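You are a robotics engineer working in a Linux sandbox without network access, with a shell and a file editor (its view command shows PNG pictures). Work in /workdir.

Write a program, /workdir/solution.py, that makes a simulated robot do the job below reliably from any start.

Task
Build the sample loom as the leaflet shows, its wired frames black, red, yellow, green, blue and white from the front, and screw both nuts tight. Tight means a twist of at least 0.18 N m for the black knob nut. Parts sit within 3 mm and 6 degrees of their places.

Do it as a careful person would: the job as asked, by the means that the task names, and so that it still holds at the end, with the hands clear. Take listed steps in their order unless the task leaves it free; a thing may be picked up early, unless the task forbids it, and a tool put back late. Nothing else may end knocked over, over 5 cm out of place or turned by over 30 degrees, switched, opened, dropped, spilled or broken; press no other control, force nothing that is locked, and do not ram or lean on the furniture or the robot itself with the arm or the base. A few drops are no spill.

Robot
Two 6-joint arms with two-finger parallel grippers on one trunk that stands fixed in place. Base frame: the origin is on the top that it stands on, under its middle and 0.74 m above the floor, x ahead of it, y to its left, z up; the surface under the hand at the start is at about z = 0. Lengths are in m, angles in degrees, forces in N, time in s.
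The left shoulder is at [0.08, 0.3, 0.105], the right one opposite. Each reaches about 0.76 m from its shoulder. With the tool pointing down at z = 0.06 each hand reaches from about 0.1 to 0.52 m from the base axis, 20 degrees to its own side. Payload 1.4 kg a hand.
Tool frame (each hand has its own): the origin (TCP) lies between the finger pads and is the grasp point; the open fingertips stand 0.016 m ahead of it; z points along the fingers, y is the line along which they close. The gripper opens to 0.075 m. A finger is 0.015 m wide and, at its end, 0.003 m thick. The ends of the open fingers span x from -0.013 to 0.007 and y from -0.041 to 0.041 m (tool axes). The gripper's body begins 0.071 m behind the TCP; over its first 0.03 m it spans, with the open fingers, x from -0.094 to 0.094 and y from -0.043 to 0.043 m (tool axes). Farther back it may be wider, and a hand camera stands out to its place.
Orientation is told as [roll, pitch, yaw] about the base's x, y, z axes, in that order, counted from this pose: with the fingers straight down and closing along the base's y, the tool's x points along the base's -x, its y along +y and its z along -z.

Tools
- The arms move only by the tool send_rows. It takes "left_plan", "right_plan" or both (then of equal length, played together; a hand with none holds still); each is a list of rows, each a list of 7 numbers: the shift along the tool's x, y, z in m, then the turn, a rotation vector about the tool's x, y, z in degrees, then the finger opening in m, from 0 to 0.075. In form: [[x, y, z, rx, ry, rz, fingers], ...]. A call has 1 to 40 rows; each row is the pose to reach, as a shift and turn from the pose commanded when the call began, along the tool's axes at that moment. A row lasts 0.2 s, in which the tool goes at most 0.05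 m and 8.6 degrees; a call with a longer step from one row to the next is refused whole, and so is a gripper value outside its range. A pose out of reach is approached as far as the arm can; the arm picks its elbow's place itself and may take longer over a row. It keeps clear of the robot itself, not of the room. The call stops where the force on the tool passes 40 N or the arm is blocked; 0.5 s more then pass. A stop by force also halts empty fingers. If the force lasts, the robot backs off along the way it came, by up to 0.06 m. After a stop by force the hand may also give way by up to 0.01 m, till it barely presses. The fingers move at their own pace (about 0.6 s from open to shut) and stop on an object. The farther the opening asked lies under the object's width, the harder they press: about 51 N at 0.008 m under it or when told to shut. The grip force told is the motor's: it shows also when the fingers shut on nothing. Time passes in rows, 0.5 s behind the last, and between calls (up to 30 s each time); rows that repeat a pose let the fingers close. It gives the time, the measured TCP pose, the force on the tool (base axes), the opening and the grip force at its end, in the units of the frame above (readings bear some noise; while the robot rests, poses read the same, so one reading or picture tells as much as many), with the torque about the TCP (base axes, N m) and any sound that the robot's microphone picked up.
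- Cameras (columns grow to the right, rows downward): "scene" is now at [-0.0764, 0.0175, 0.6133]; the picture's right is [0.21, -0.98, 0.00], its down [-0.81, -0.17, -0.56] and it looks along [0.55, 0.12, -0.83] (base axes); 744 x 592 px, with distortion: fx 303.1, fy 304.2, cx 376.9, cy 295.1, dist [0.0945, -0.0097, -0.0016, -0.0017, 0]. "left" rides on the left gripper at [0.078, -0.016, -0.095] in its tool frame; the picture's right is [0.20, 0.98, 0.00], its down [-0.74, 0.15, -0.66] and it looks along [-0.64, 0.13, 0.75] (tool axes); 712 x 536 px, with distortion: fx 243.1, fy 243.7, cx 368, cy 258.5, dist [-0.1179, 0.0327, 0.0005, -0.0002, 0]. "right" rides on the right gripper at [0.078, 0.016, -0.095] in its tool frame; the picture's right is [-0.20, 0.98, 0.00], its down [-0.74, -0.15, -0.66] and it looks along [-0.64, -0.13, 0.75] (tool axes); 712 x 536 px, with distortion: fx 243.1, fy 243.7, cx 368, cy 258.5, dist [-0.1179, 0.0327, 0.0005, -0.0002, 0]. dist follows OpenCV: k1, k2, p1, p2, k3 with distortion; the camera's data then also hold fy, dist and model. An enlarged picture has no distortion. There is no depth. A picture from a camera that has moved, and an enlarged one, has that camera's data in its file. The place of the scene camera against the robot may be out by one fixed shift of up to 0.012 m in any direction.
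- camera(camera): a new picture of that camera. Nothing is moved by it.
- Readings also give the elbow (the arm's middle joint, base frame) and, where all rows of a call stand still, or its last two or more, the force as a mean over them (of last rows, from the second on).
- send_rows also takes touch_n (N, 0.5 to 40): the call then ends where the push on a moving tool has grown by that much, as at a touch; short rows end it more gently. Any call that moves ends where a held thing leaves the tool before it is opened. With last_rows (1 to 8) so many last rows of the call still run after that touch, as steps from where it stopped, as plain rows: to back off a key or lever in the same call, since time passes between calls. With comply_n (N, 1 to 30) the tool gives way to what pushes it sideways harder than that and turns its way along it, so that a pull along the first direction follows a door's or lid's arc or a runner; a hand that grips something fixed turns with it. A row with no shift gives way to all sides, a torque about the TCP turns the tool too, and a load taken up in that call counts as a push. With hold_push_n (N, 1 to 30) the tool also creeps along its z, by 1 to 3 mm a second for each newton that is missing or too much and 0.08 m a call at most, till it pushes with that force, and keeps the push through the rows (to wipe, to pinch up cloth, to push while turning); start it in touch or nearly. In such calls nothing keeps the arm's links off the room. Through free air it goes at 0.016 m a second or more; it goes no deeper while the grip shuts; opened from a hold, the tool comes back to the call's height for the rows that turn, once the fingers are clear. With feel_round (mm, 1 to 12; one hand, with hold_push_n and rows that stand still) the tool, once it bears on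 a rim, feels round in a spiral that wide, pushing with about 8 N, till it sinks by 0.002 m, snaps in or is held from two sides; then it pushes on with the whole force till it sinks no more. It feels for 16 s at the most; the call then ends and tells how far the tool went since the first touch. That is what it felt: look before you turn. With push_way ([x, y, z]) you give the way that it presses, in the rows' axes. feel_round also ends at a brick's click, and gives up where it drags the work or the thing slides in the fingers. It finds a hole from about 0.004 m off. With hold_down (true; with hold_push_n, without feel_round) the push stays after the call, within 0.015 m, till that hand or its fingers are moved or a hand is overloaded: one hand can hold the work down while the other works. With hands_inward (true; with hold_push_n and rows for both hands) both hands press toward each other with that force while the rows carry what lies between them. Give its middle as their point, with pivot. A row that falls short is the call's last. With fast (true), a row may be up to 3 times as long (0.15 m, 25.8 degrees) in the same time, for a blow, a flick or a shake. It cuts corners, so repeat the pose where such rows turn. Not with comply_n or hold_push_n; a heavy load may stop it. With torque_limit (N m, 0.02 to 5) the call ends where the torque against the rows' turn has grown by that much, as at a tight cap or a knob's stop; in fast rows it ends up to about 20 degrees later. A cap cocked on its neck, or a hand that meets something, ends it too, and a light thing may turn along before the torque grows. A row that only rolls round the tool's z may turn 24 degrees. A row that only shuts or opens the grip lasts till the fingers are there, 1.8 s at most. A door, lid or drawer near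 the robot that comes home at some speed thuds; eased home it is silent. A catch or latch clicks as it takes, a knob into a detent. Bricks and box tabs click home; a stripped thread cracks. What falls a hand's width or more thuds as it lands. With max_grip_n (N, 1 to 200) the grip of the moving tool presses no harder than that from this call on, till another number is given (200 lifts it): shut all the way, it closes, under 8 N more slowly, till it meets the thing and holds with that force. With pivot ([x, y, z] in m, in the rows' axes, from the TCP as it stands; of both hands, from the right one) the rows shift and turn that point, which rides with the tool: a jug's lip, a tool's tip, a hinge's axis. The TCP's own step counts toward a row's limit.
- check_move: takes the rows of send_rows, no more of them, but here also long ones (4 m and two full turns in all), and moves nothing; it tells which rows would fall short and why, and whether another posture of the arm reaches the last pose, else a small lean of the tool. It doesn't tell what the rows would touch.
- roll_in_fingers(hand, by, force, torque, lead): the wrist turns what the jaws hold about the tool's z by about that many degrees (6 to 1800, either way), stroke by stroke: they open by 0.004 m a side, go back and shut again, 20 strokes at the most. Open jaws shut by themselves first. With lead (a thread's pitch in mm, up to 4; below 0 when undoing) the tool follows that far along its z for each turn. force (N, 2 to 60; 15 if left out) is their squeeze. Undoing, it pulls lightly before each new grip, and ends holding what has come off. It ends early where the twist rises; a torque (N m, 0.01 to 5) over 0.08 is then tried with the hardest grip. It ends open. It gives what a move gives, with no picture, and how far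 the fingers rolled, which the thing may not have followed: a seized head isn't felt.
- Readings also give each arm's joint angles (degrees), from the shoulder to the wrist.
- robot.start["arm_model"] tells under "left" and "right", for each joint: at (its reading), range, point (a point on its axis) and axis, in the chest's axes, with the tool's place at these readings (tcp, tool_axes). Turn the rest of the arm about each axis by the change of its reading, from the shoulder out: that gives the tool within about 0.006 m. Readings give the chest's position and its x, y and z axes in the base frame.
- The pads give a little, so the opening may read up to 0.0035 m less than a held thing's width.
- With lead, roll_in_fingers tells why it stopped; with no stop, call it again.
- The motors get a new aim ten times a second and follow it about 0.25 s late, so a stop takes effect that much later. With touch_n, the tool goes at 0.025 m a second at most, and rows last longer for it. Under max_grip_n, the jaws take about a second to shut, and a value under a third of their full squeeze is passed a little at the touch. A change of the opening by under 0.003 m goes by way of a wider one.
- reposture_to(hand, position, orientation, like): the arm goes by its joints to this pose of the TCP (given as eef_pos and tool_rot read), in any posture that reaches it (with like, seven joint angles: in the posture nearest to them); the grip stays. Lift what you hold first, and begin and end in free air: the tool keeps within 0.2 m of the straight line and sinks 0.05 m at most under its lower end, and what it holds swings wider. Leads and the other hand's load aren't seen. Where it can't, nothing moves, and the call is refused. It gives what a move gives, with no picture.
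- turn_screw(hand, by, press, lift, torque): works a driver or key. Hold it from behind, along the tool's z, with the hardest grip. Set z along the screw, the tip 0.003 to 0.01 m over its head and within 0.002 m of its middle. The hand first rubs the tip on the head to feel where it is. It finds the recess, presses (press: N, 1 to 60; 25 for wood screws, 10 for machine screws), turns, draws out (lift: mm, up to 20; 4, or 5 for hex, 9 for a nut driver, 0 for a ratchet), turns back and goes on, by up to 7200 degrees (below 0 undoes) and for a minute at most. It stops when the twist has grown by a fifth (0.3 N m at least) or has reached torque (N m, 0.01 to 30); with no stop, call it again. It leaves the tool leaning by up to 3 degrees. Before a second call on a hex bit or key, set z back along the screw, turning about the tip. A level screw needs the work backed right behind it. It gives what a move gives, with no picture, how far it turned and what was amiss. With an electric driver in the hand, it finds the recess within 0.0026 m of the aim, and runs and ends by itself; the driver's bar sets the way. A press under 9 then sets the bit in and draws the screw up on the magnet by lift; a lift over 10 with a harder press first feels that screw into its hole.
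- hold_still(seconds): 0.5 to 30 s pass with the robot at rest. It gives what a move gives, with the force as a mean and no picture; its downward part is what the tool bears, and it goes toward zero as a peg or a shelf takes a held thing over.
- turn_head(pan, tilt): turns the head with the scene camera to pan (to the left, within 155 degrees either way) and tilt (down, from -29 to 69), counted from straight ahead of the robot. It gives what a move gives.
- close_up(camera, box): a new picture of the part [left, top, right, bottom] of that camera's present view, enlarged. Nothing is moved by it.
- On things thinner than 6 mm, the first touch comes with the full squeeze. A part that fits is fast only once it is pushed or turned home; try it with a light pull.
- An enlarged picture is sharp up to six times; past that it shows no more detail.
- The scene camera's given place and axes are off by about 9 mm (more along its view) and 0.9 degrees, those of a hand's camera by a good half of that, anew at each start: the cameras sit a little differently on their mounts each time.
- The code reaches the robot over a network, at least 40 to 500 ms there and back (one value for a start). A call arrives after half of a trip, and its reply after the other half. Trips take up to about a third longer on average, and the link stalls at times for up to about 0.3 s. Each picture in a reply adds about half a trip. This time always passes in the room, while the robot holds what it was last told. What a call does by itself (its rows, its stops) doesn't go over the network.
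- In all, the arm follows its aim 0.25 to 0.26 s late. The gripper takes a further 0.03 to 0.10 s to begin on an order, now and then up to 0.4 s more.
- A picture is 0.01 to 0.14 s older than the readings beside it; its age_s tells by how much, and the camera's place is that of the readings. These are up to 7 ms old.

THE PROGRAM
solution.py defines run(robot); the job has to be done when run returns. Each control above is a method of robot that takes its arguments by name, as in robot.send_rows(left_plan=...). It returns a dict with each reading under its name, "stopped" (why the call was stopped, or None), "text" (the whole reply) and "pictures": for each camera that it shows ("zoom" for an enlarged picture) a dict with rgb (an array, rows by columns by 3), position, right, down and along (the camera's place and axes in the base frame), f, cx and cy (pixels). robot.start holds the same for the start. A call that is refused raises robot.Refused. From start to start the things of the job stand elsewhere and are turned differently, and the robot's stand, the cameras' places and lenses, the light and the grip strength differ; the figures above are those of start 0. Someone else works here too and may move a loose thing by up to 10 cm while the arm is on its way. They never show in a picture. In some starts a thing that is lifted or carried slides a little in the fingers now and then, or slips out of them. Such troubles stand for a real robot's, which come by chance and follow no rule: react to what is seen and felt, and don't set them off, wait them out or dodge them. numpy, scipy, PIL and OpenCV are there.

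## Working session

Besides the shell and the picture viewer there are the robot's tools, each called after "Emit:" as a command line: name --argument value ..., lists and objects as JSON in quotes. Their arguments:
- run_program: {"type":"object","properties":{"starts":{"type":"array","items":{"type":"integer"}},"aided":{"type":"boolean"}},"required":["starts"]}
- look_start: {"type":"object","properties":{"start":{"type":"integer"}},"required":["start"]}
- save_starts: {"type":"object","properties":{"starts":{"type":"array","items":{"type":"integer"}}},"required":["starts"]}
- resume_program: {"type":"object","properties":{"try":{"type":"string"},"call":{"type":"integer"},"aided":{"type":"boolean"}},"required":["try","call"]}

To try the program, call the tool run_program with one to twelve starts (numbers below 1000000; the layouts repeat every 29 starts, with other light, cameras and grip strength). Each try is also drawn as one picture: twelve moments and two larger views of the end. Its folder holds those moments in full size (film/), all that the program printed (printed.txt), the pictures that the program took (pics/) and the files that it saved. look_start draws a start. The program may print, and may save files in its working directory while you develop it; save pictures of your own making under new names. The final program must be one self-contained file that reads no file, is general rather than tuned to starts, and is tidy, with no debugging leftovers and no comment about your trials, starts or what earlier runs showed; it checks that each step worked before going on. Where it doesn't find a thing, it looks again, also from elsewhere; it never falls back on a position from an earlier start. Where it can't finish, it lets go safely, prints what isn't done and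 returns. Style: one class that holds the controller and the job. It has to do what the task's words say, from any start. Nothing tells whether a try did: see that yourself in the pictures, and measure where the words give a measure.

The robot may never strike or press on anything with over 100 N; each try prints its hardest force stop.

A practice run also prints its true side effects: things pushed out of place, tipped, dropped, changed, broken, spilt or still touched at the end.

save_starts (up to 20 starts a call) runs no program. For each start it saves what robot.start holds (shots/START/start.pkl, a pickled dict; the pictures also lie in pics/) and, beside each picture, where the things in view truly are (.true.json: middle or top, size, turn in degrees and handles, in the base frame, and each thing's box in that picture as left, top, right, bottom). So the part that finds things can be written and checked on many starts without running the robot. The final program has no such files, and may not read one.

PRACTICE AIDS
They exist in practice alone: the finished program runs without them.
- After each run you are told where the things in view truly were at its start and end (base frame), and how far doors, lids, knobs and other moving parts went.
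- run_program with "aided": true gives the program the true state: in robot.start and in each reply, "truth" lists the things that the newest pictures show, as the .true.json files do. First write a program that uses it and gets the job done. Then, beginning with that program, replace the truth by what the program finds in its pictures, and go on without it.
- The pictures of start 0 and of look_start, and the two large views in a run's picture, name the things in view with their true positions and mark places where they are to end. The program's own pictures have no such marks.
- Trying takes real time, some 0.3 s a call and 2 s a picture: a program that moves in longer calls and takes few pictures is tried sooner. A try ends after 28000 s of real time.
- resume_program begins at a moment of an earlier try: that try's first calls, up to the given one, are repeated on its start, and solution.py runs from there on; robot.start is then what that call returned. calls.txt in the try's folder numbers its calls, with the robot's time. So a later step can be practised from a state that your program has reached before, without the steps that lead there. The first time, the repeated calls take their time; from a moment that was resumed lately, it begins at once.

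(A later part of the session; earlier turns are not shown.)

Emit:
run_program --starts '[3]'

```text
start 3: the program ran to its end; ended at 2 s after 10 calls; force stops 0; side effects: none; picture: runs/003_start3/film.png
truly, at the start (base frame, m): loom base middle [0.38, -0.057, 0.078], turned -94.0 degrees; loom side frame middle [0.355, 0.324, 0.064], turned -90.0 degrees; loom side frame middle [0.355, 0.272, 0.064], turned -90.0 degrees; red heddle shaft middle [0.457, -0.292, 0.047], turned -90.0 degrees; yellow heddle shaft middle [0.352, -0.292, 0.047], turned -90.0 degrees; green heddle shaft middle [0.492, -0.292, 0.047], turned -90.0 degrees; blue heddle shaft middle [0.422, -0.292, 0.047], turned -90.0 degrees; black reed middle [0.527, -0.292, 0.047], turned -90.0 degrees; white raddle middle [0.387, -0.292, 0.047], turned -90.0 degrees; purple warp beam middle [0.296, -0.394, 0.016], turned 97.0 degrees; bare cloth beam middle [0.15, -0.349, 0.016], turned 80.0 degrees; cross bar middle [0.159, -0.104, 0.008], turned -52.0 degrees; cross bar middle [0.263, 0.182, 0.008], turned 10.0 degrees; top rail middle [0.305, 0.114, 0.006], turned 3.0 degrees; black knob nut middle [0.399, 0.202, 0.008], turned -108.0 degrees; black knob nut middle [0.462, 0.132, 0.008], turned -78.0 degrees
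truly, at the end (base frame, m): loom base middle [0.38, -0.057, 0.078], turned -94.0 degrees; loom side frame middle [0.355, 0.324, 0.064], turned -90.0 degrees; loom side frame middle [0.355, 0.272, 0.064], turned -90.0 degrees; red heddle shaft middle [0.457, -0.292, 0.047], turned -90.0 degrees; yellow heddle shaft middle [0.352, -0.292, 0.047], turned -90.0 degrees; green heddle shaft middle [0.492, -0.292, 0.047], turned -90.0 degrees; blue heddle shaft middle [0.422, -0.292, 0.047], turned -90.0 degrees; black reed middle [0.527, -0.292, 0.047], turned -90.0 degrees; white raddle middle [0.387, -0.292, 0.047], turned -90.0 degrees; purple warp beam middle [0.296, -0.394, 0.016], turned 97.0 degrees; bare cloth beam middle [0.15, -0.349, 0.016], turned 80.0 degrees; cross bar middle [0.159, -0.104, 0.008], turned -52.0 degrees; cross bar middle [0.263, 0.182, 0.008], turned 10.0 degrees; top rail middle [0.305, 0.114, 0.006], turned 3.0 degrees; black knob nut middle [0.399, 0.202, 0.008], turned -108.0 degrees; black knob nut middle [0.462, 0.132, 0.008], turned -78.0 degrees
n': array([-0.7662,  0.0941, -0.6356]), 'along': array([ 0.6309, -0.0775, -0.772 ]), 'f': 2375.3, 'cx': 1258.0, 'cy': 1131.6, 'age_s': 0.103, 'rgb': (590, 744, 3)}
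[300, 135, 405, 210] {'position': array([-0.0685, -0.0112,  0.6212]), 'right': array([-0.122 , -0.9925,  0.    ]), 'down': array([-0.7662,  0.0941, -0.6356]), 'along': array([ 0.6309, -0.0775, -0.772 ]), 'f': 2314.2, 'cx': 543.6, 'cy': 1152.8, 'age_s': 0.103, 'rgb': (590, 744, 3)}
[212, 205, 312, 275] {'position': array([-0.0685, -0.0112,  0.6212]), 'right': array([-0.122 , -0.9925,  0.    ]), 'down': array([-0.7662,  0.0941, -0.6356]), 'along': array([ 0.6309, -0.0775, -0.772 ]), 'f': 2484.2, 'cx': 1236.4, 'cy': 710.4, 'age_s': 0.089, 'rgb': (590, 744, 3)}
[305, 198, 408, 268] {'position': array([-0.0685, -0.0112,  0.6212]), 'right': array([-0.122 , -0.9925,  0.    ]), 'down': array([-0.7662,  0.0941, -0.6356]), 'along': array([ 0.6309, -0.0775, -0.772 ]), 'f': 2343.5, 'cx': 518.3, 'cy': 739.8, 'age_s': 0.074, 'rgb': (590, 744, 3)}
[310, 250, 450, 375] {'position': array([-0.0685, -0.0112,  0.6212]), 'right': array([-0.122 , -0.9925,  0.    ]), 'down': array([-0.7662,  0.0941, -0.6356]), 'along': array([ 0.6309, -0.0775, -0.772 ]), 'f': 1535.9, 'cx': 357.0, 'cy': 213.2, 'age_s': 0.074, 'rgb': (590, 744, 3)}
[145, 255, 260, 405] {'position': array([-0.0685, -0.0112,  0.6212]), 'right': array([-0.122 , -0.9925,  0.    ]), 'down': array([-0.7662,  0.0941, -0.6356]), 'along': array([ 0.6309, -0.0775, -0.772 ]), 'f': 1300.5, 'cx': 1048.2, 'cy': 158.0, 'age_s': 0.093, 'rgb': (590, 744, 3)}
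[430, 225, 540, 325] {'position': array([-0.0685, -0.0112,  0.6212]), 'right': array([-0.122 , -0.9925,  0.    ]), 'down': array([-0.7662,  0.0941, -0.6356]), 'along': array([ 0.6309, -0.0775, -0.772 ]), 'f': 1924.6, 'cx': -261.6, 'cy': 412.9, 'age_s': 0.079, 'rgb': (590, 744, 3)}
[235, 275, 325, 420] {'position': array([-0.0685, -0.0112,  0.6212]), 'right': array([-0.122 , -0.9925,  0.    ]), 'down': array([-0.7662,  0.0941, -0.6356]), 'along': array([ 0.6309, -0.0775, -0.772 ]), 'f': 1336.0, 'cx': 765.2, 'cy': 82.4, 'age_s': 0.098, 'rgb': (590, 744, 3)}
[375, 365, 455, 450] {'position': array([-0.0685, -0.0112,  0.6212]), 'right': array([-0.122 , -0.9925,  0.    ]), 'down': array([-0.7662,  0.0941, -0.6356]), 'along': array([ 0.6309, -0.0775, -0.772 ]), 'f': 2311.7, 'cx': 100.9, 'cy': -495.0, 'age_s': 0.084, 'rgb': (590, 744, 3)}
7.16 times; it has an f, cx and cy of its own
['Refused', '_answer', '_n', 'start']
```

```bash
cd /workdir; ls -R runs/003_start3; cat runs/003_start3/calls.txt; tail -30 runs/003_start3/printed.txt | cut -c1-300
```

```text
runs/003_start3:
calls.txt
film
film.png
pics
printed.txt
solution.py

runs/003_start3/film:
00_0s.png
01_0s.png
02_0s.png
03_0s.png
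04_0s.png
05_0s.png
06_2s.png
07_2s.png
08_2s.png
09_2s.png
10_2s.png
11_2s.png

runs/003_start3/pics:
000_left.json
000_left.png
000_right.json
000_right.png
000_scene.json
000_scene.png
001_zoom.json
001_zoom.png
002_zoom.json
002_zoom.png
003_zoom.json
003_zoom.png
004_zoom.json
004_zoom.png
005_zoom.json
005_zoom.png
006_zoom.json
006_zoom.png
007_zoom.json
007_zoom.png
008_zoom.json
008_zoom.png
009_zoom.json
009_zoom.png
010_zoom.json
010_zoom.png
1 0.1 s close_up
2 0.3 s close_up
3 0.5 s close_up
4 0.8 s close_up
5 1.0 s close_up
6 1.2 s close_up
7 1.4 s close_up
8 1.6 s close_up
9 1.8 s close_up
10 2.1 s close_up
[195, 115, 410, 280] {'position': array([-0.0685, -0.0112,  0.6212]), 'right': array([-0.122 , -0.9925,  0.    ]), 'down': array([-0.7662,  0.0941, -0.6356]), 'along': array([ 0.6309, -0.0775, -0.772 ]), 'f': 1146.1, 'cx': 626.5, 'cy': 629.8, 'age_s': 0.084, 'rgb': (590, 744, 3)}
[200, 140, 305, 215] {'position': array([-0.0685, -0.0112,  0.6212]), 'right': array([-0.122 , -0.9925,  0.    ]), 'down': array([-0.7662,  0.0941, -0.6356]), 'along': array([ 0.6309, -0.0775, -0.772 ]), 'f': 2375.3, 'cx': 1258.0, 'cy': 1131.6, 'age_s': 0.103, 'rgb': (590, 744, 3)}
[300, 135, 405, 210] {'position': array([-0.0685, -0.0112,  0.6212]), 'right': array([-0.122 , -0.9925,  0.    ]), 'down': array([-0.7662,  0.0941, -0.6356]), 'along': array([ 0.6309, -0.0775, -0.772 ]), 'f': 2314.2, 'cx': 543.6, 'cy': 1152.8, 'age_s': 0.103, 'rgb': (590, 744, 3)}
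[212, 205, 312, 275] {'position': array([-0.0685, -0.0112,  0.6212]), 'right': array([-0.122 , -0.9925,  0.    ]), 'down': array([-0.7662,  0.0941, -0.6356]), 'along': array([ 0.6309, -0.0775, -0.772 ]), 'f': 2484.2, 'cx': 1236.4, 'cy': 710.4, 'age_s': 0.089, 'rgb': (590, 744, 3)}
[305, 198, 408, 268] {'position': array([-0.0685, -0.0112,  0.6212]), 'right': array([-0.122 , -0.9925,  0.    ]), 'down': array([-0.7662,  0.0941, -0.6356]), 'along': array([ 0.6309, -0.0775, -0.772 ]), 'f': 2343.5, 'cx': 518.3, 'cy': 739.8, 'age_s': 0.074, 'rgb': (590, 744, 3)}
[310, 250, 450, 375] {'position': array([-0.0685, -0.0112,  0.6212]), 'right': array([-0.122 , -0.9925,  0.    ]), 'down': array([-0.7662,  0.0941, -0.6356]), 'along': array([ 0.6309, -0.0775, -0.772 ]), 'f': 1535.9, 'cx': 357.0, 'cy': 213.2, 'age_s': 0.074, 'rgb': (590, 744, 3)}
[145, 255, 260, 405] {'position': array([-0.0685, -0.0112,  0.6212]), 'right': array([-0.122 , -0.9925,  0.    ]), 'down': array([-0.7662,  0.0941, -0.6356]), 'along': array([ 0.6309, -0.0775, -0.772 ]), 'f': 1300.5, 'cx': 1048.2, 'cy': 158.0, 'age_s': 0.093, 'rgb': (590, 744, 3)}
[430, 225, 540, 325] {'position': array([-0.0685, -0.0112,  0.6212]), 'right': array([-0.122 , -0.9925,  0.    ]), 'down': array([-0.7662,  0.0941, -0.6356]), 'along': array([ 0.6309, -0.0775, -0.772 ]), 'f': 1924.6, 'cx': -261.6, 'cy': 412.9, 'age_s': 0.079, 'rgb': (590, 744, 3)}
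[235, 275, 325, 420] {'position': array([-0.0685, -0.0112,  0.6212]), 'right': array([-0.122 , -0.9925,  0.    ]), 'down': array([-0.7662,  0.0941, -0.6356]), 'along': array([ 0.6309, -0.0775, -0.772 ]), 'f': 1336.0, 'cx': 765.2, 'cy': 82.4, 'age_s': 0.098, 'rgb': (590, 744, 3)}
[375, 365, 455, 450] {'position': array([-0.0685, -0.0112,  0.6212]), 'right': array([-0.122 , -0.9925,  0.    ]), 'down': array([-0.7662,  0.0941, -0.6356]), 'along': array([ 0.6309, -0.0775, -0.772 ]), 'f': 2311.7, 'cx': 100.9, 'cy': -495.0, 'age_s': 0.084, 'rgb': (590, 744, 3)}
7.16 times; it has an f, cx and cy of its own
['Refused', '_answer', '_n', 'start']
```

View /workdir/runs/003_start3/film.png

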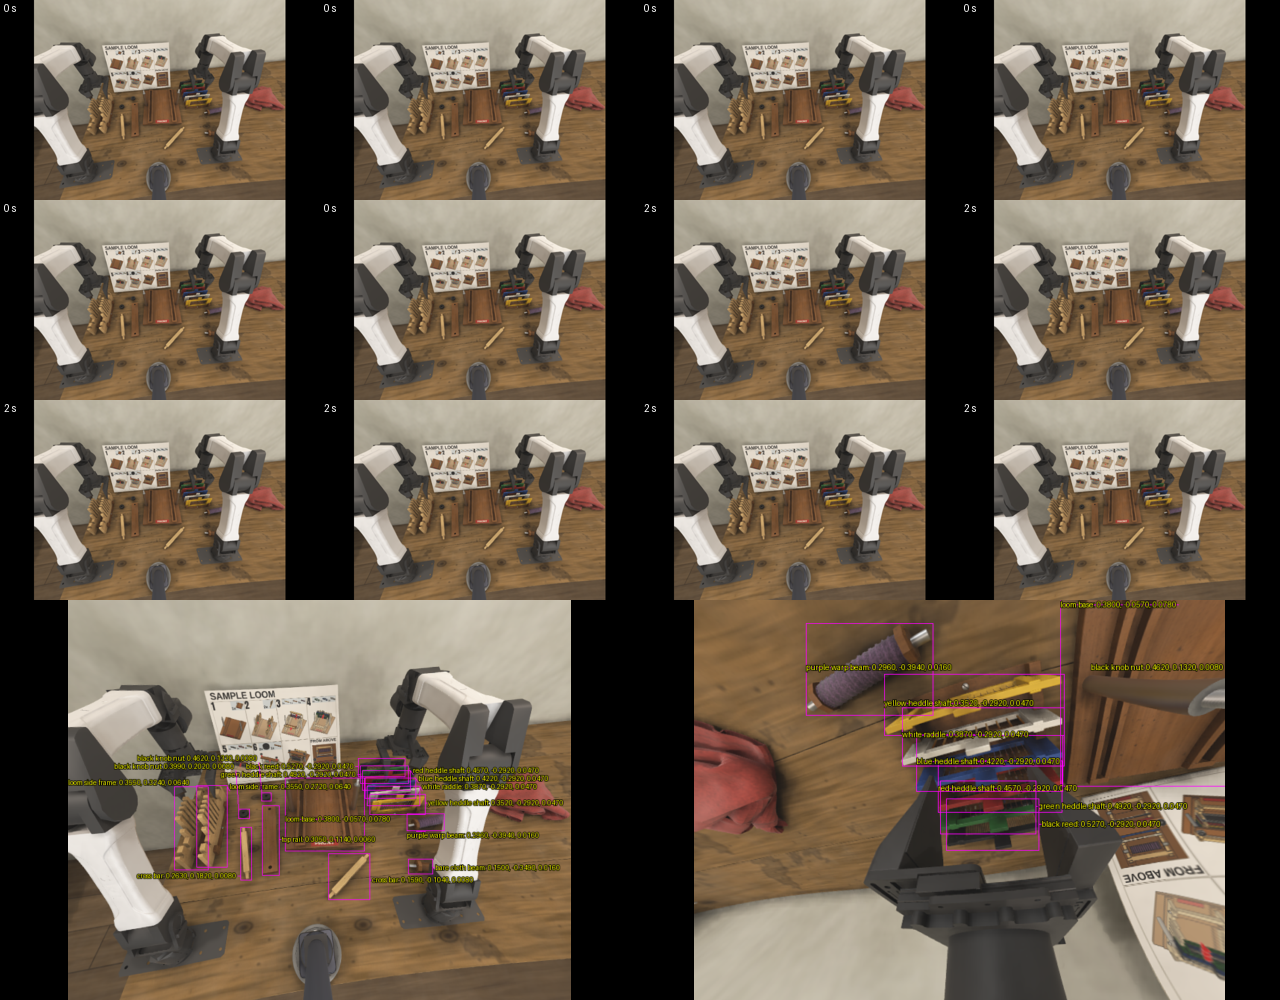

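```bash
cd /workdir; cat > dev/mont.py <<'E'
import sys
from PIL import Image
out=sys.argv[1]; cols=int(sys.argv[2]); fs=sys.argv[3:]
ims=[Image.open(f).convert('RGB') for f in fs]
w=max(i.width for i in ims); h=max(i.height for i in ims)
W=Image.new('RGB',(w*cols,h*((len(ims)+cols-1)//cols)))
for k,i in enumerate(ims): W.paste(i,((k%cols)*w,(k//cols)*h))
W.save(out)
E
P=runs/003_start3/pics; python3 dev/mont.py dev/a.png 2 $P/00[2-5]_zoom.png; python3 dev/mont.py dev/b.png 2 $P/00[6-9]_zoom.png
```

```text
(no output)
```

View /workdir/dev/a.png

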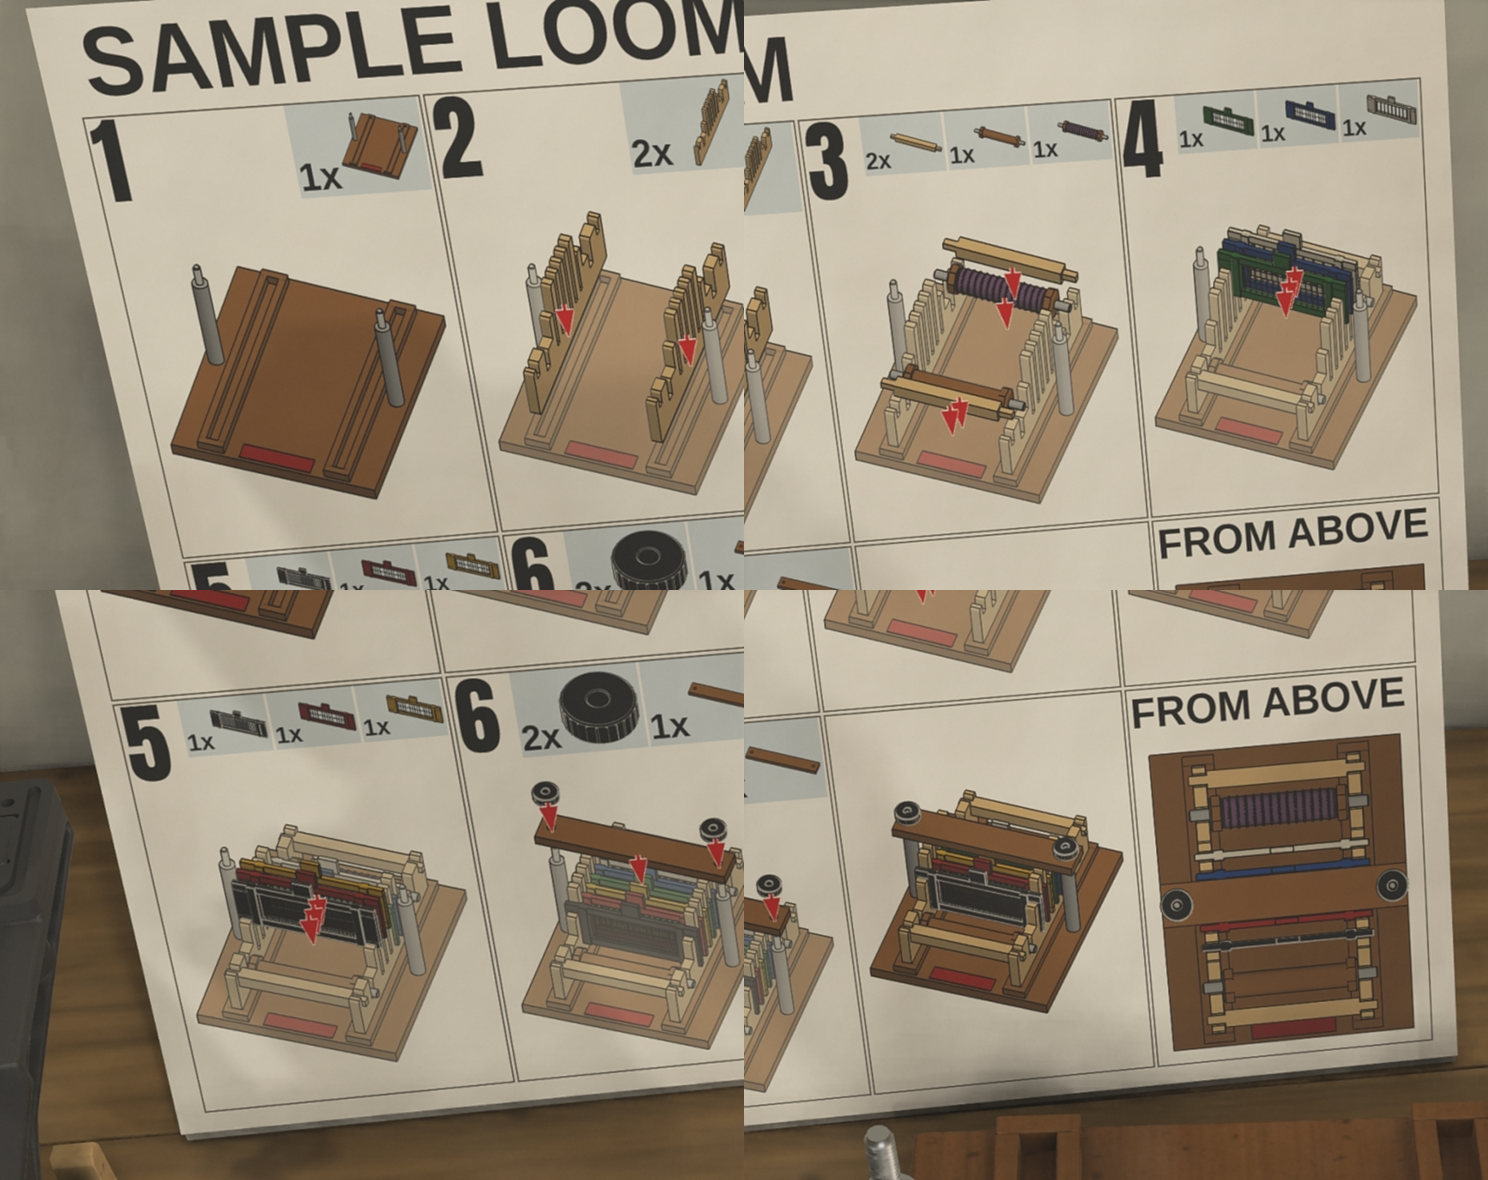

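View /workdir/dev/b.png

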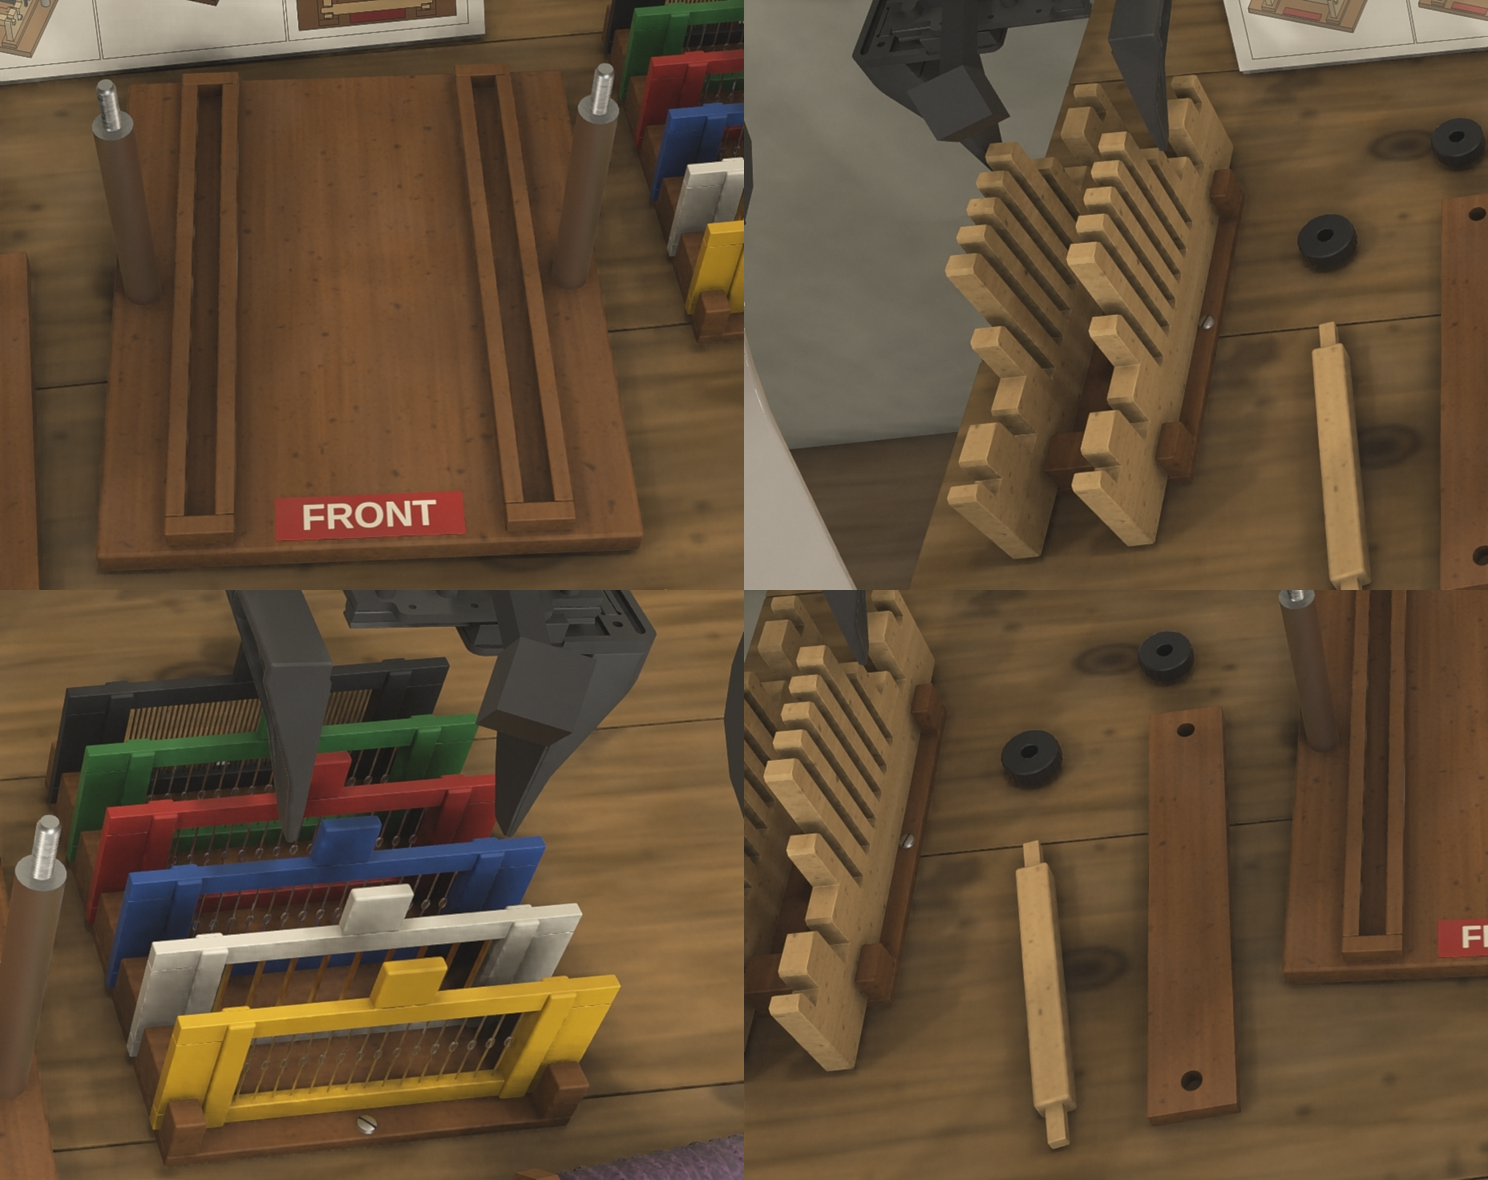

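View /workdir/dev/m12.png

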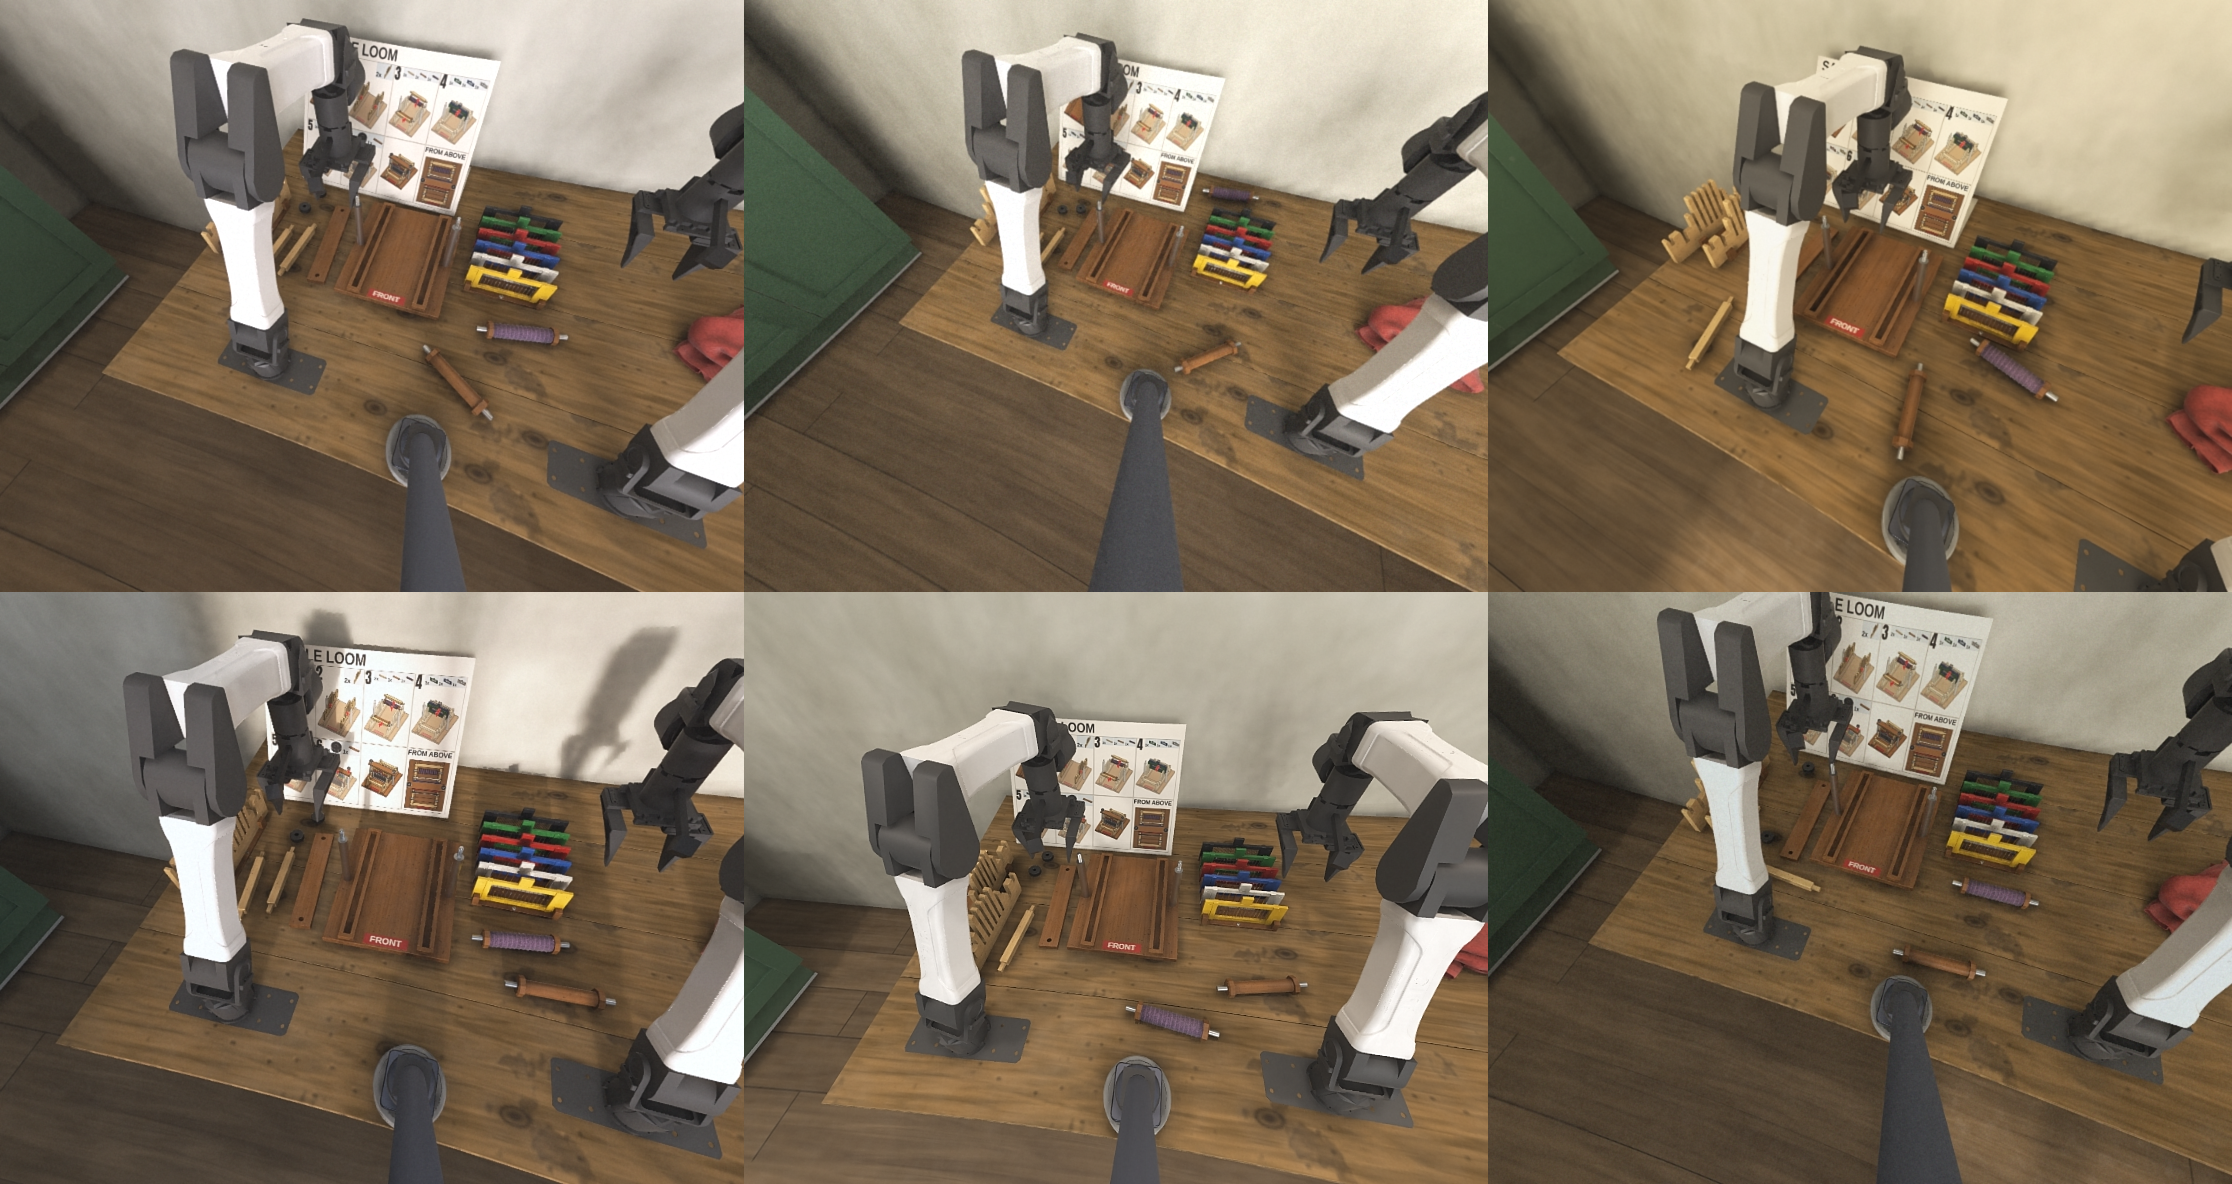

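View /workdir/dev/m18.png

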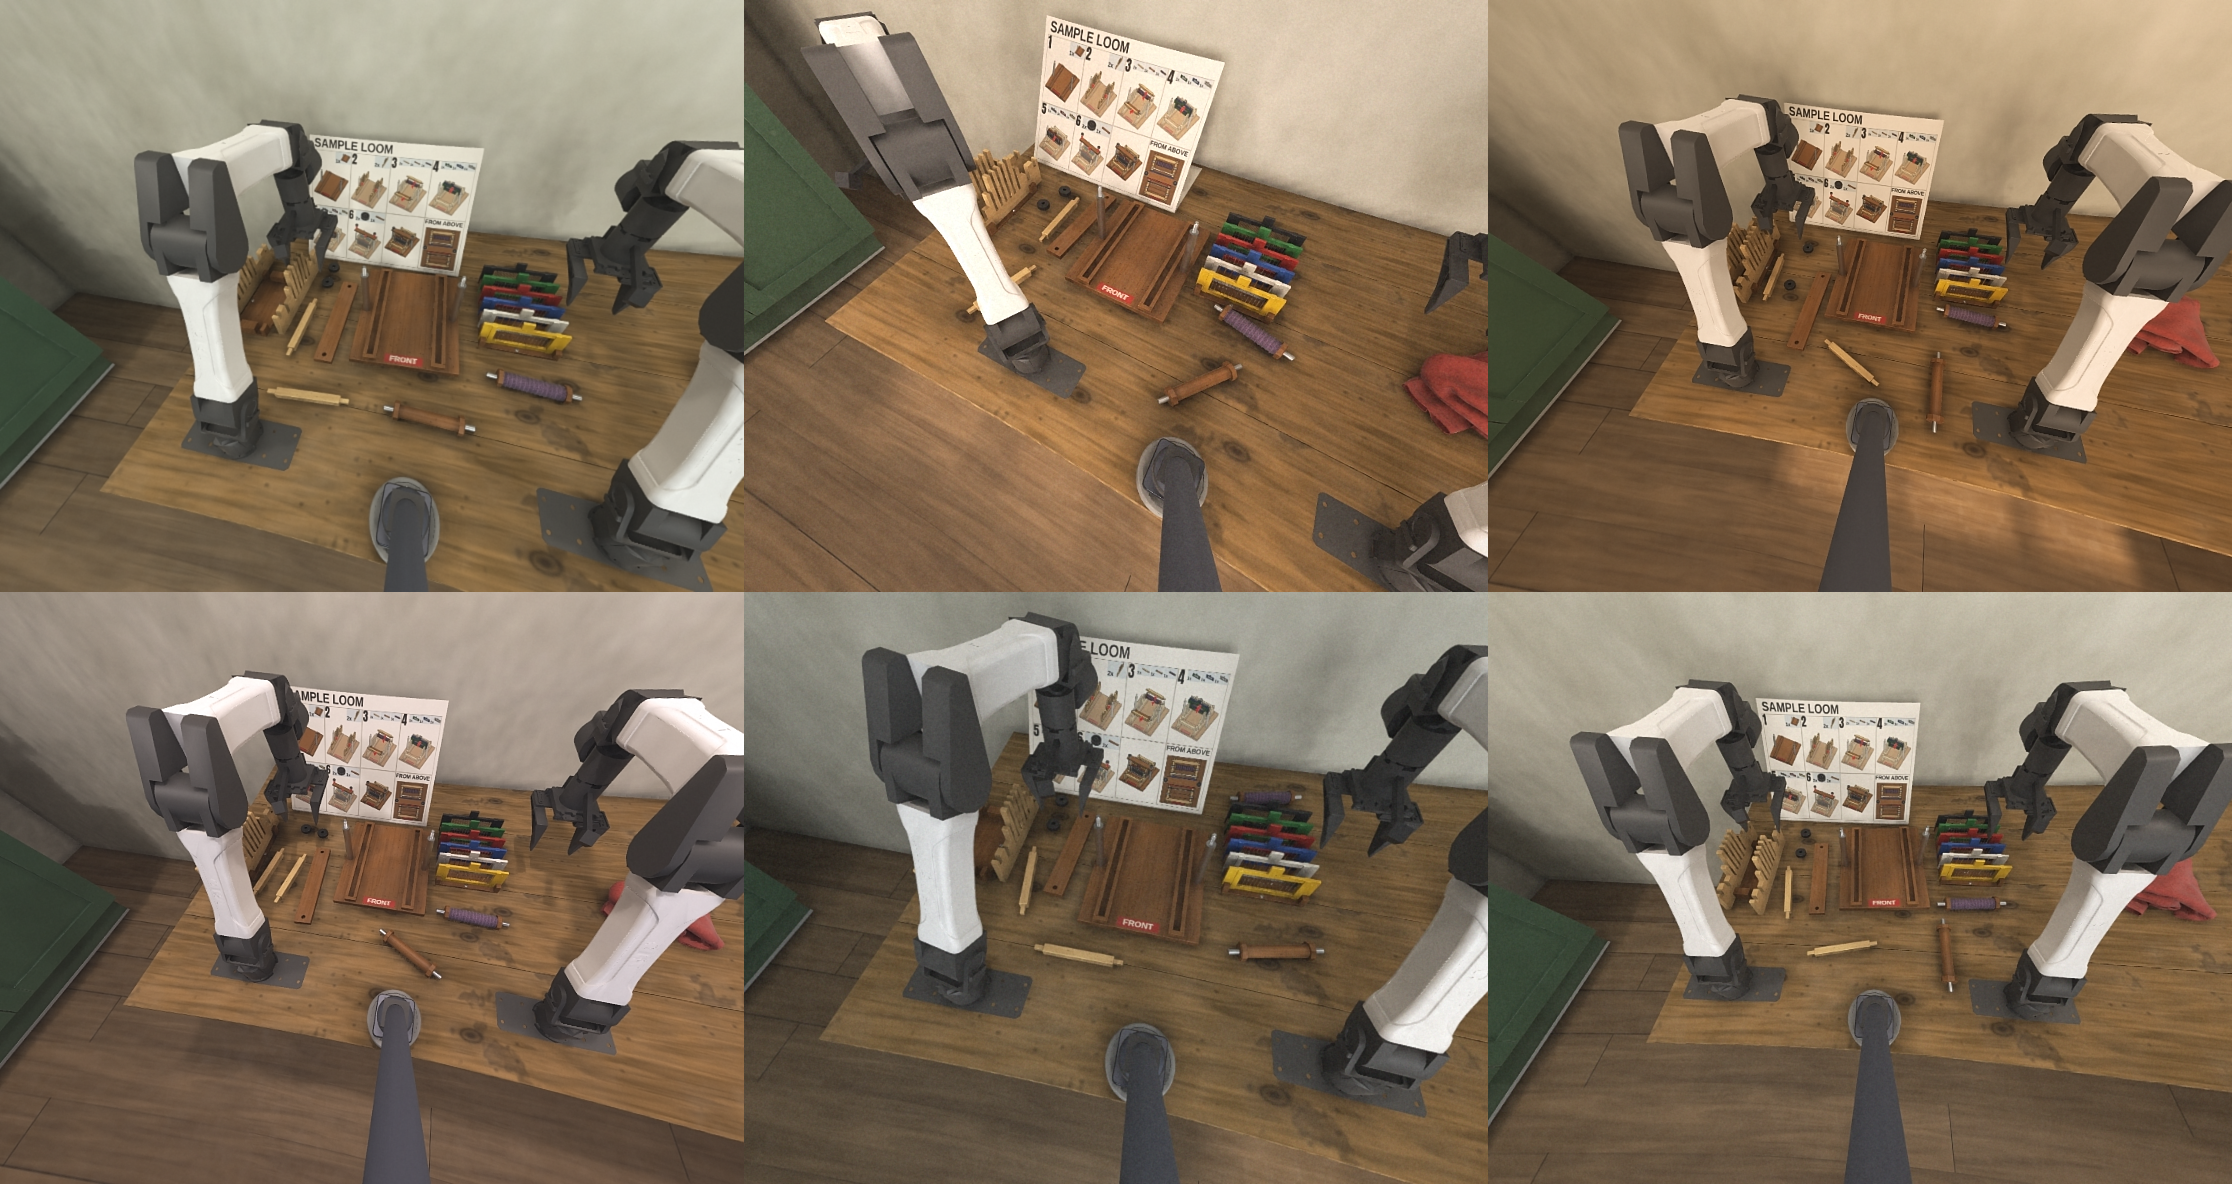

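Emit:
look_start --start 24

```text
t: 0.0
left_eef_pos: [0.1609, 0.5411, 0.1271]
left_tool_rot: [0.4, 0.3, 0.2]
left_wrist_force: [-0.1, 0.4, 0.8]
left_ft_torque: [0.01, -0.01, 0.02]
left_grip_width: 0.075
left_gripper_force: 0.0
left_joint angles: [-58.8, 1.8, 0.0, 102.4, 75.6, 90.4, -58.6]
left_elbow: [0.075, 0.324, 0.3692]
right_eef_pos: [0.3966, -0.296, 0.1244]
right_tool_rot: [0.3, 1.0, -0.1]
right_wrist_force: [0.0, 0.1, -0.6]
right_ft_torque: [0.0, 0.0, -0.03]
right_grip_width: 0.075
right_gripper_force: 0.0
right_joint angles: [0.4, 25.5, 0.0, 73.6, 82.0, 89.7, 0.5]
right_elbow: [0.1941, -0.2989, 0.343]
chest position: [-0.0001, -0.0001, 0.1049]
chest axes: [[1.0, 0.0, 0.0], [0.0, 1.0, 0.0], [0.0, 0.0, 1.0]]
head pan, tilt: [38.6, 52.5]
pictures: runs/004_start24/pics/000_scene.png, runs/004_start24/pics/000_right.png, runs/004_start24/pics/000_left.png
```

View /workdir/runs/004_start24/pics/000_scene.png

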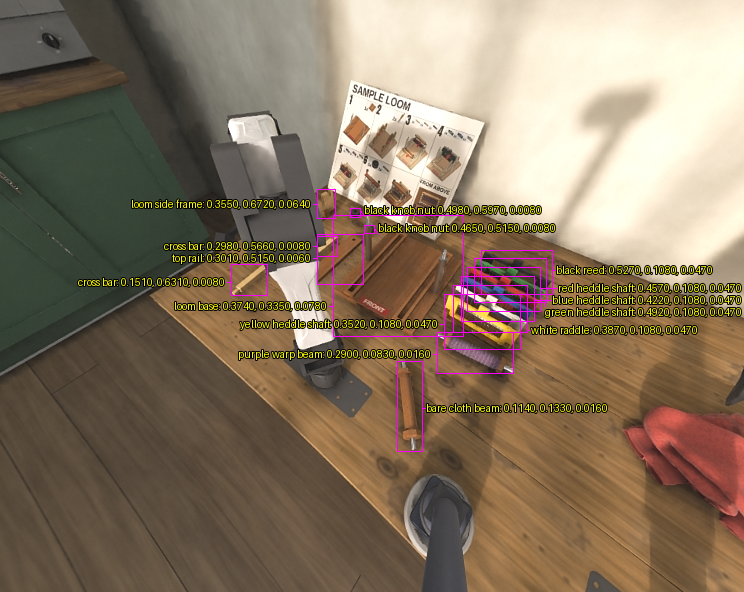

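```bash
cd /workdir; python3 - <<'E'
import json
for s in (1,8,16,18,22):
    for c in ['scene','left']:
        for t in json.load(open(f'shots/{s}/pics/000_{c}.true.json'))['things']:
            if 'side' in t['name']: print(s,c,t)
E
pip list 2>/dev/null; df -h /workdir; which gcc g++ cc
```

```text
1 scene {'name': 'loom side frame', 'centre': [0.367, 0.652, 0.058], 'size': [0.012, 0.248, 0.115], 'yaw': -88.0, 'tilt': 0, 'foot_top_z': [0.0, 0.115], 'box': [211, 160, 268, 241]}
1 scene {'name': 'loom side frame', 'centre': [0.36, 0.547, 0.058], 'size': [0.012, 0.248, 0.115], 'yaw': -92.0, 'tilt': 0, 'foot_top_z': [0.0, 0.115], 'box': [244, 193, 276, 257]}
1 left {'name': 'loom side frame', 'centre': [0.367, 0.652, 0.058], 'size': [0.012, 0.248, 0.115], 'yaw': -88.0, 'tilt': 0, 'foot_top_z': [0.0, 0.115], 'box': [573, -57, 1082, 317]}
1 left {'name': 'loom side frame', 'centre': [0.36, 0.547, 0.058], 'size': [0.012, 0.248, 0.115], 'yaw': -92.0, 'tilt': 0, 'foot_top_z': [0.0, 0.115], 'box': [513, -218, 1180, 303]}
8 scene {'name': 'loom side frame', 'centre': [0.355, 0.524, 0.064], 'size': [0.012, 0.248, 0.115], 'yaw': -90.0, 'tilt': 0, 'foot_top_z': [0.006, 0.121], 'box': [204, 282, 229, 326]}
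8 scene {'name': 'loom side frame', 'centre': [0.334, 0.447, 0.058], 'size': [0.012, 0.248, 0.115], 'yaw': -90.0, 'tilt': 0, 'foot_top_z': [0.0, 0.115], 'box': [273, 260, 291, 297]}
8 left {'name': 'loom side frame', 'centre': [0.355, 0.524, 0.064], 'size': [0.012, 0.248, 0.115], 'yaw': -90.0, 'tilt': 0, 'foot_top_z': [0.006, 0.121], 'box': [510, -232, 1190, 320]}
8 left {'name': 'loom side frame', 'centre': [0.334, 0.447, 0.058], 'size': [0.012, 0.248, 0.115], 'yaw': -90.0, 'tilt': 0, 'foot_top_z': [0.0, 0.115], 'box': [468, -419, 1205, 286]}
16 scene {'name': 'loom side frame', 'centre': [0.263, 0.331, 0.058], 'size': [0.012, 0.248, 0.115], 'yaw': -94.0, 'tilt': 0, 'foot_top_z': [0.0, 0.115], 'box': [223, 280, 278, 380]}
16 scene {'name': 'loom side frame', 'centre': [0.355, 0.372, 0.064], 'size': [0.012, 0.248, 0.115], 'yaw': -90.0, 'tilt': 0, 'foot_top_z': [0.006, 0.121], 'box': [224, 248, 269, 351]}
16 left {'name': 'loom side frame', 'centre': [0.263, 0.331, 0.058], 'size': [0.012, 0.248, 0.115], 'yaw': -94.0, 'tilt': 0, 'foot_top_z': [0.0, 0.115], 'box': [452, -456, 1281, 207]}
16 left {'name': 'loom side frame', 'centre': [0.355, 0.372, 0.064], 'size': [0.012, 0.248, 0.115], 'yaw': -90.0, 'tilt': 0, 'foot_top_z': [0.006, 0.121], 'box': [456, -430, 1245, 302]}
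18 scene {'name': 'loom side frame', 'centre': [0.376, 0.453, 0.058], 'size': [0.012, 0.248, 0.115], 'yaw': -90.0, 'tilt': 0, 'foot_top_z': [0.0, 0.115], 'box': [237, 243, 274, 315]}
18 scene {'name': 'loom side frame', 'centre': [0.401, 0.322, 0.058], 'size': [0.012, 0.248, 0.115], 'yaw': -92.0, 'tilt': 0, 'foot_top_z': [0.0, 0.115], 'box': [272, 244, 318, 335]}
18 left {'name': 'loom side frame', 'centre': [0.376, 0.453, 0.058], 'size': [0.012, 0.248, 0.115], 'yaw': -90.0, 'tilt': 0, 'foot_top_z': [0.0, 0.115], 'box': [462, -204, 1109, 329]}
18 left {'name': 'loom side frame', 'centre': [0.401, 0.322, 0.058], 'size': [0.012, 0.248, 0.115], 'yaw': -92.0, 'tilt': 0, 'foot_top_z': [0.0, 0.115], 'box': [357, -37, 525, 316]}
22 scene {'name': 'loom side frame', 'centre': [0.349, 0.45, 0.058], 'size': [0.012, 0.248, 0.115], 'yaw': -91.0, 'tilt': 0, 'foot_top_z': [0.0, 0.115], 'box': [168, 208, 244, 282]}
22 scene {'name': 'loom side frame', 'centre': [0.396, 0.328, 0.058], 'size': [0.012, 0.248, 0.115], 'yaw': -90.0, 'tilt': 0, 'foot_top_z': [0.0, 0.115], 'box': [246, 191, 295, 290]}
22 left {'name': 'loom side frame', 'centre': [0.349, 0.45, 0.058], 'size': [0.012, 0.248, 0.115], 'yaw': -91.0, 'tilt': 0, 'foot_top_z': [0.0, 0.115], 'box': [518, -215, 1178, 322]}
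22 left {'name': 'loom side frame', 'centre': [0.396, 0.328, 0.058], 'size': [0.012, 0.248, 0.115], 'yaw': -90.0, 'tilt': 0, 'foot_top_z': [0.0, 0.115], 'box': [419, 33, 614, 315]}
Filesystem      Size  Used Avail Use% Mounted on
/dev/vda        252G  1.6G   80G   2% /which: no gcc in (/usr/local/sbin:/usr/local/bin:/usr/sbin:/usr/bin:/sbin:/bin)
which: no g++ in (/usr/local/sbin:/usr/local/bin:/usr/sbin:/usr/bin:/sbin:/bin)
which: no cc in (/usr/local/sbin:/usr/local/bin:/usr/sbin:/usr/bin:/sbin:/bin)
```

```bash
cd /workdir; cat > solution.py <<'E'
import time, os, pickle, sys
import numpy as np
def run(robot):
    print(os.getcwd(), os.listdir('.'), os.cpu_count(), sys.version)
    t0=time.time()
    def go(name,**k):
        t=time.time(); r=getattr(robot,name)(**k)
        print('==',name,round(time.time()-t,2),'s real', list(r.get('pictures',{}).keys()), r.get('stopped'))
        return r
    r=go('send_rows',left_plan=[[0,0,-0.01*i,0,0,0,0.075] for i in range(1,5)])
    print(r['text']); print(r.keys())
    r=go('send_rows',left_plan=[[0,0,0,0,0,0,0.075] for i in range(1,5)])
    print(r['text'])
    r=go('send_rows',left_plan=[[0.002*i,0,0,0,0,0,0.075] for i in range(1,41)])
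    print(r['text'])
    r=go('hold_still',seconds=5)
    print(r['text'])
    r=go('camera',camera='left')
    print(r['text'])
    r=go('close_up',camera='left',box=[200,100,500,400])
    print(r['text'])
    r=go('check_move',left_plan=[[0,0,-0.2,0,0,0,0.075]])
    print(r['text']); print(r.keys())
    r=go('turn_head',pan=20,tilt=50)
    print(r['text'])
    r=go('send_rows',left_plan=[[0,0,0,0,0,0,0.0]])
    print(r['text'])
    r=go('roll_in_fingers',hand='left',by=60)
    print(r['text'])
E
```

```text
(no output)
```

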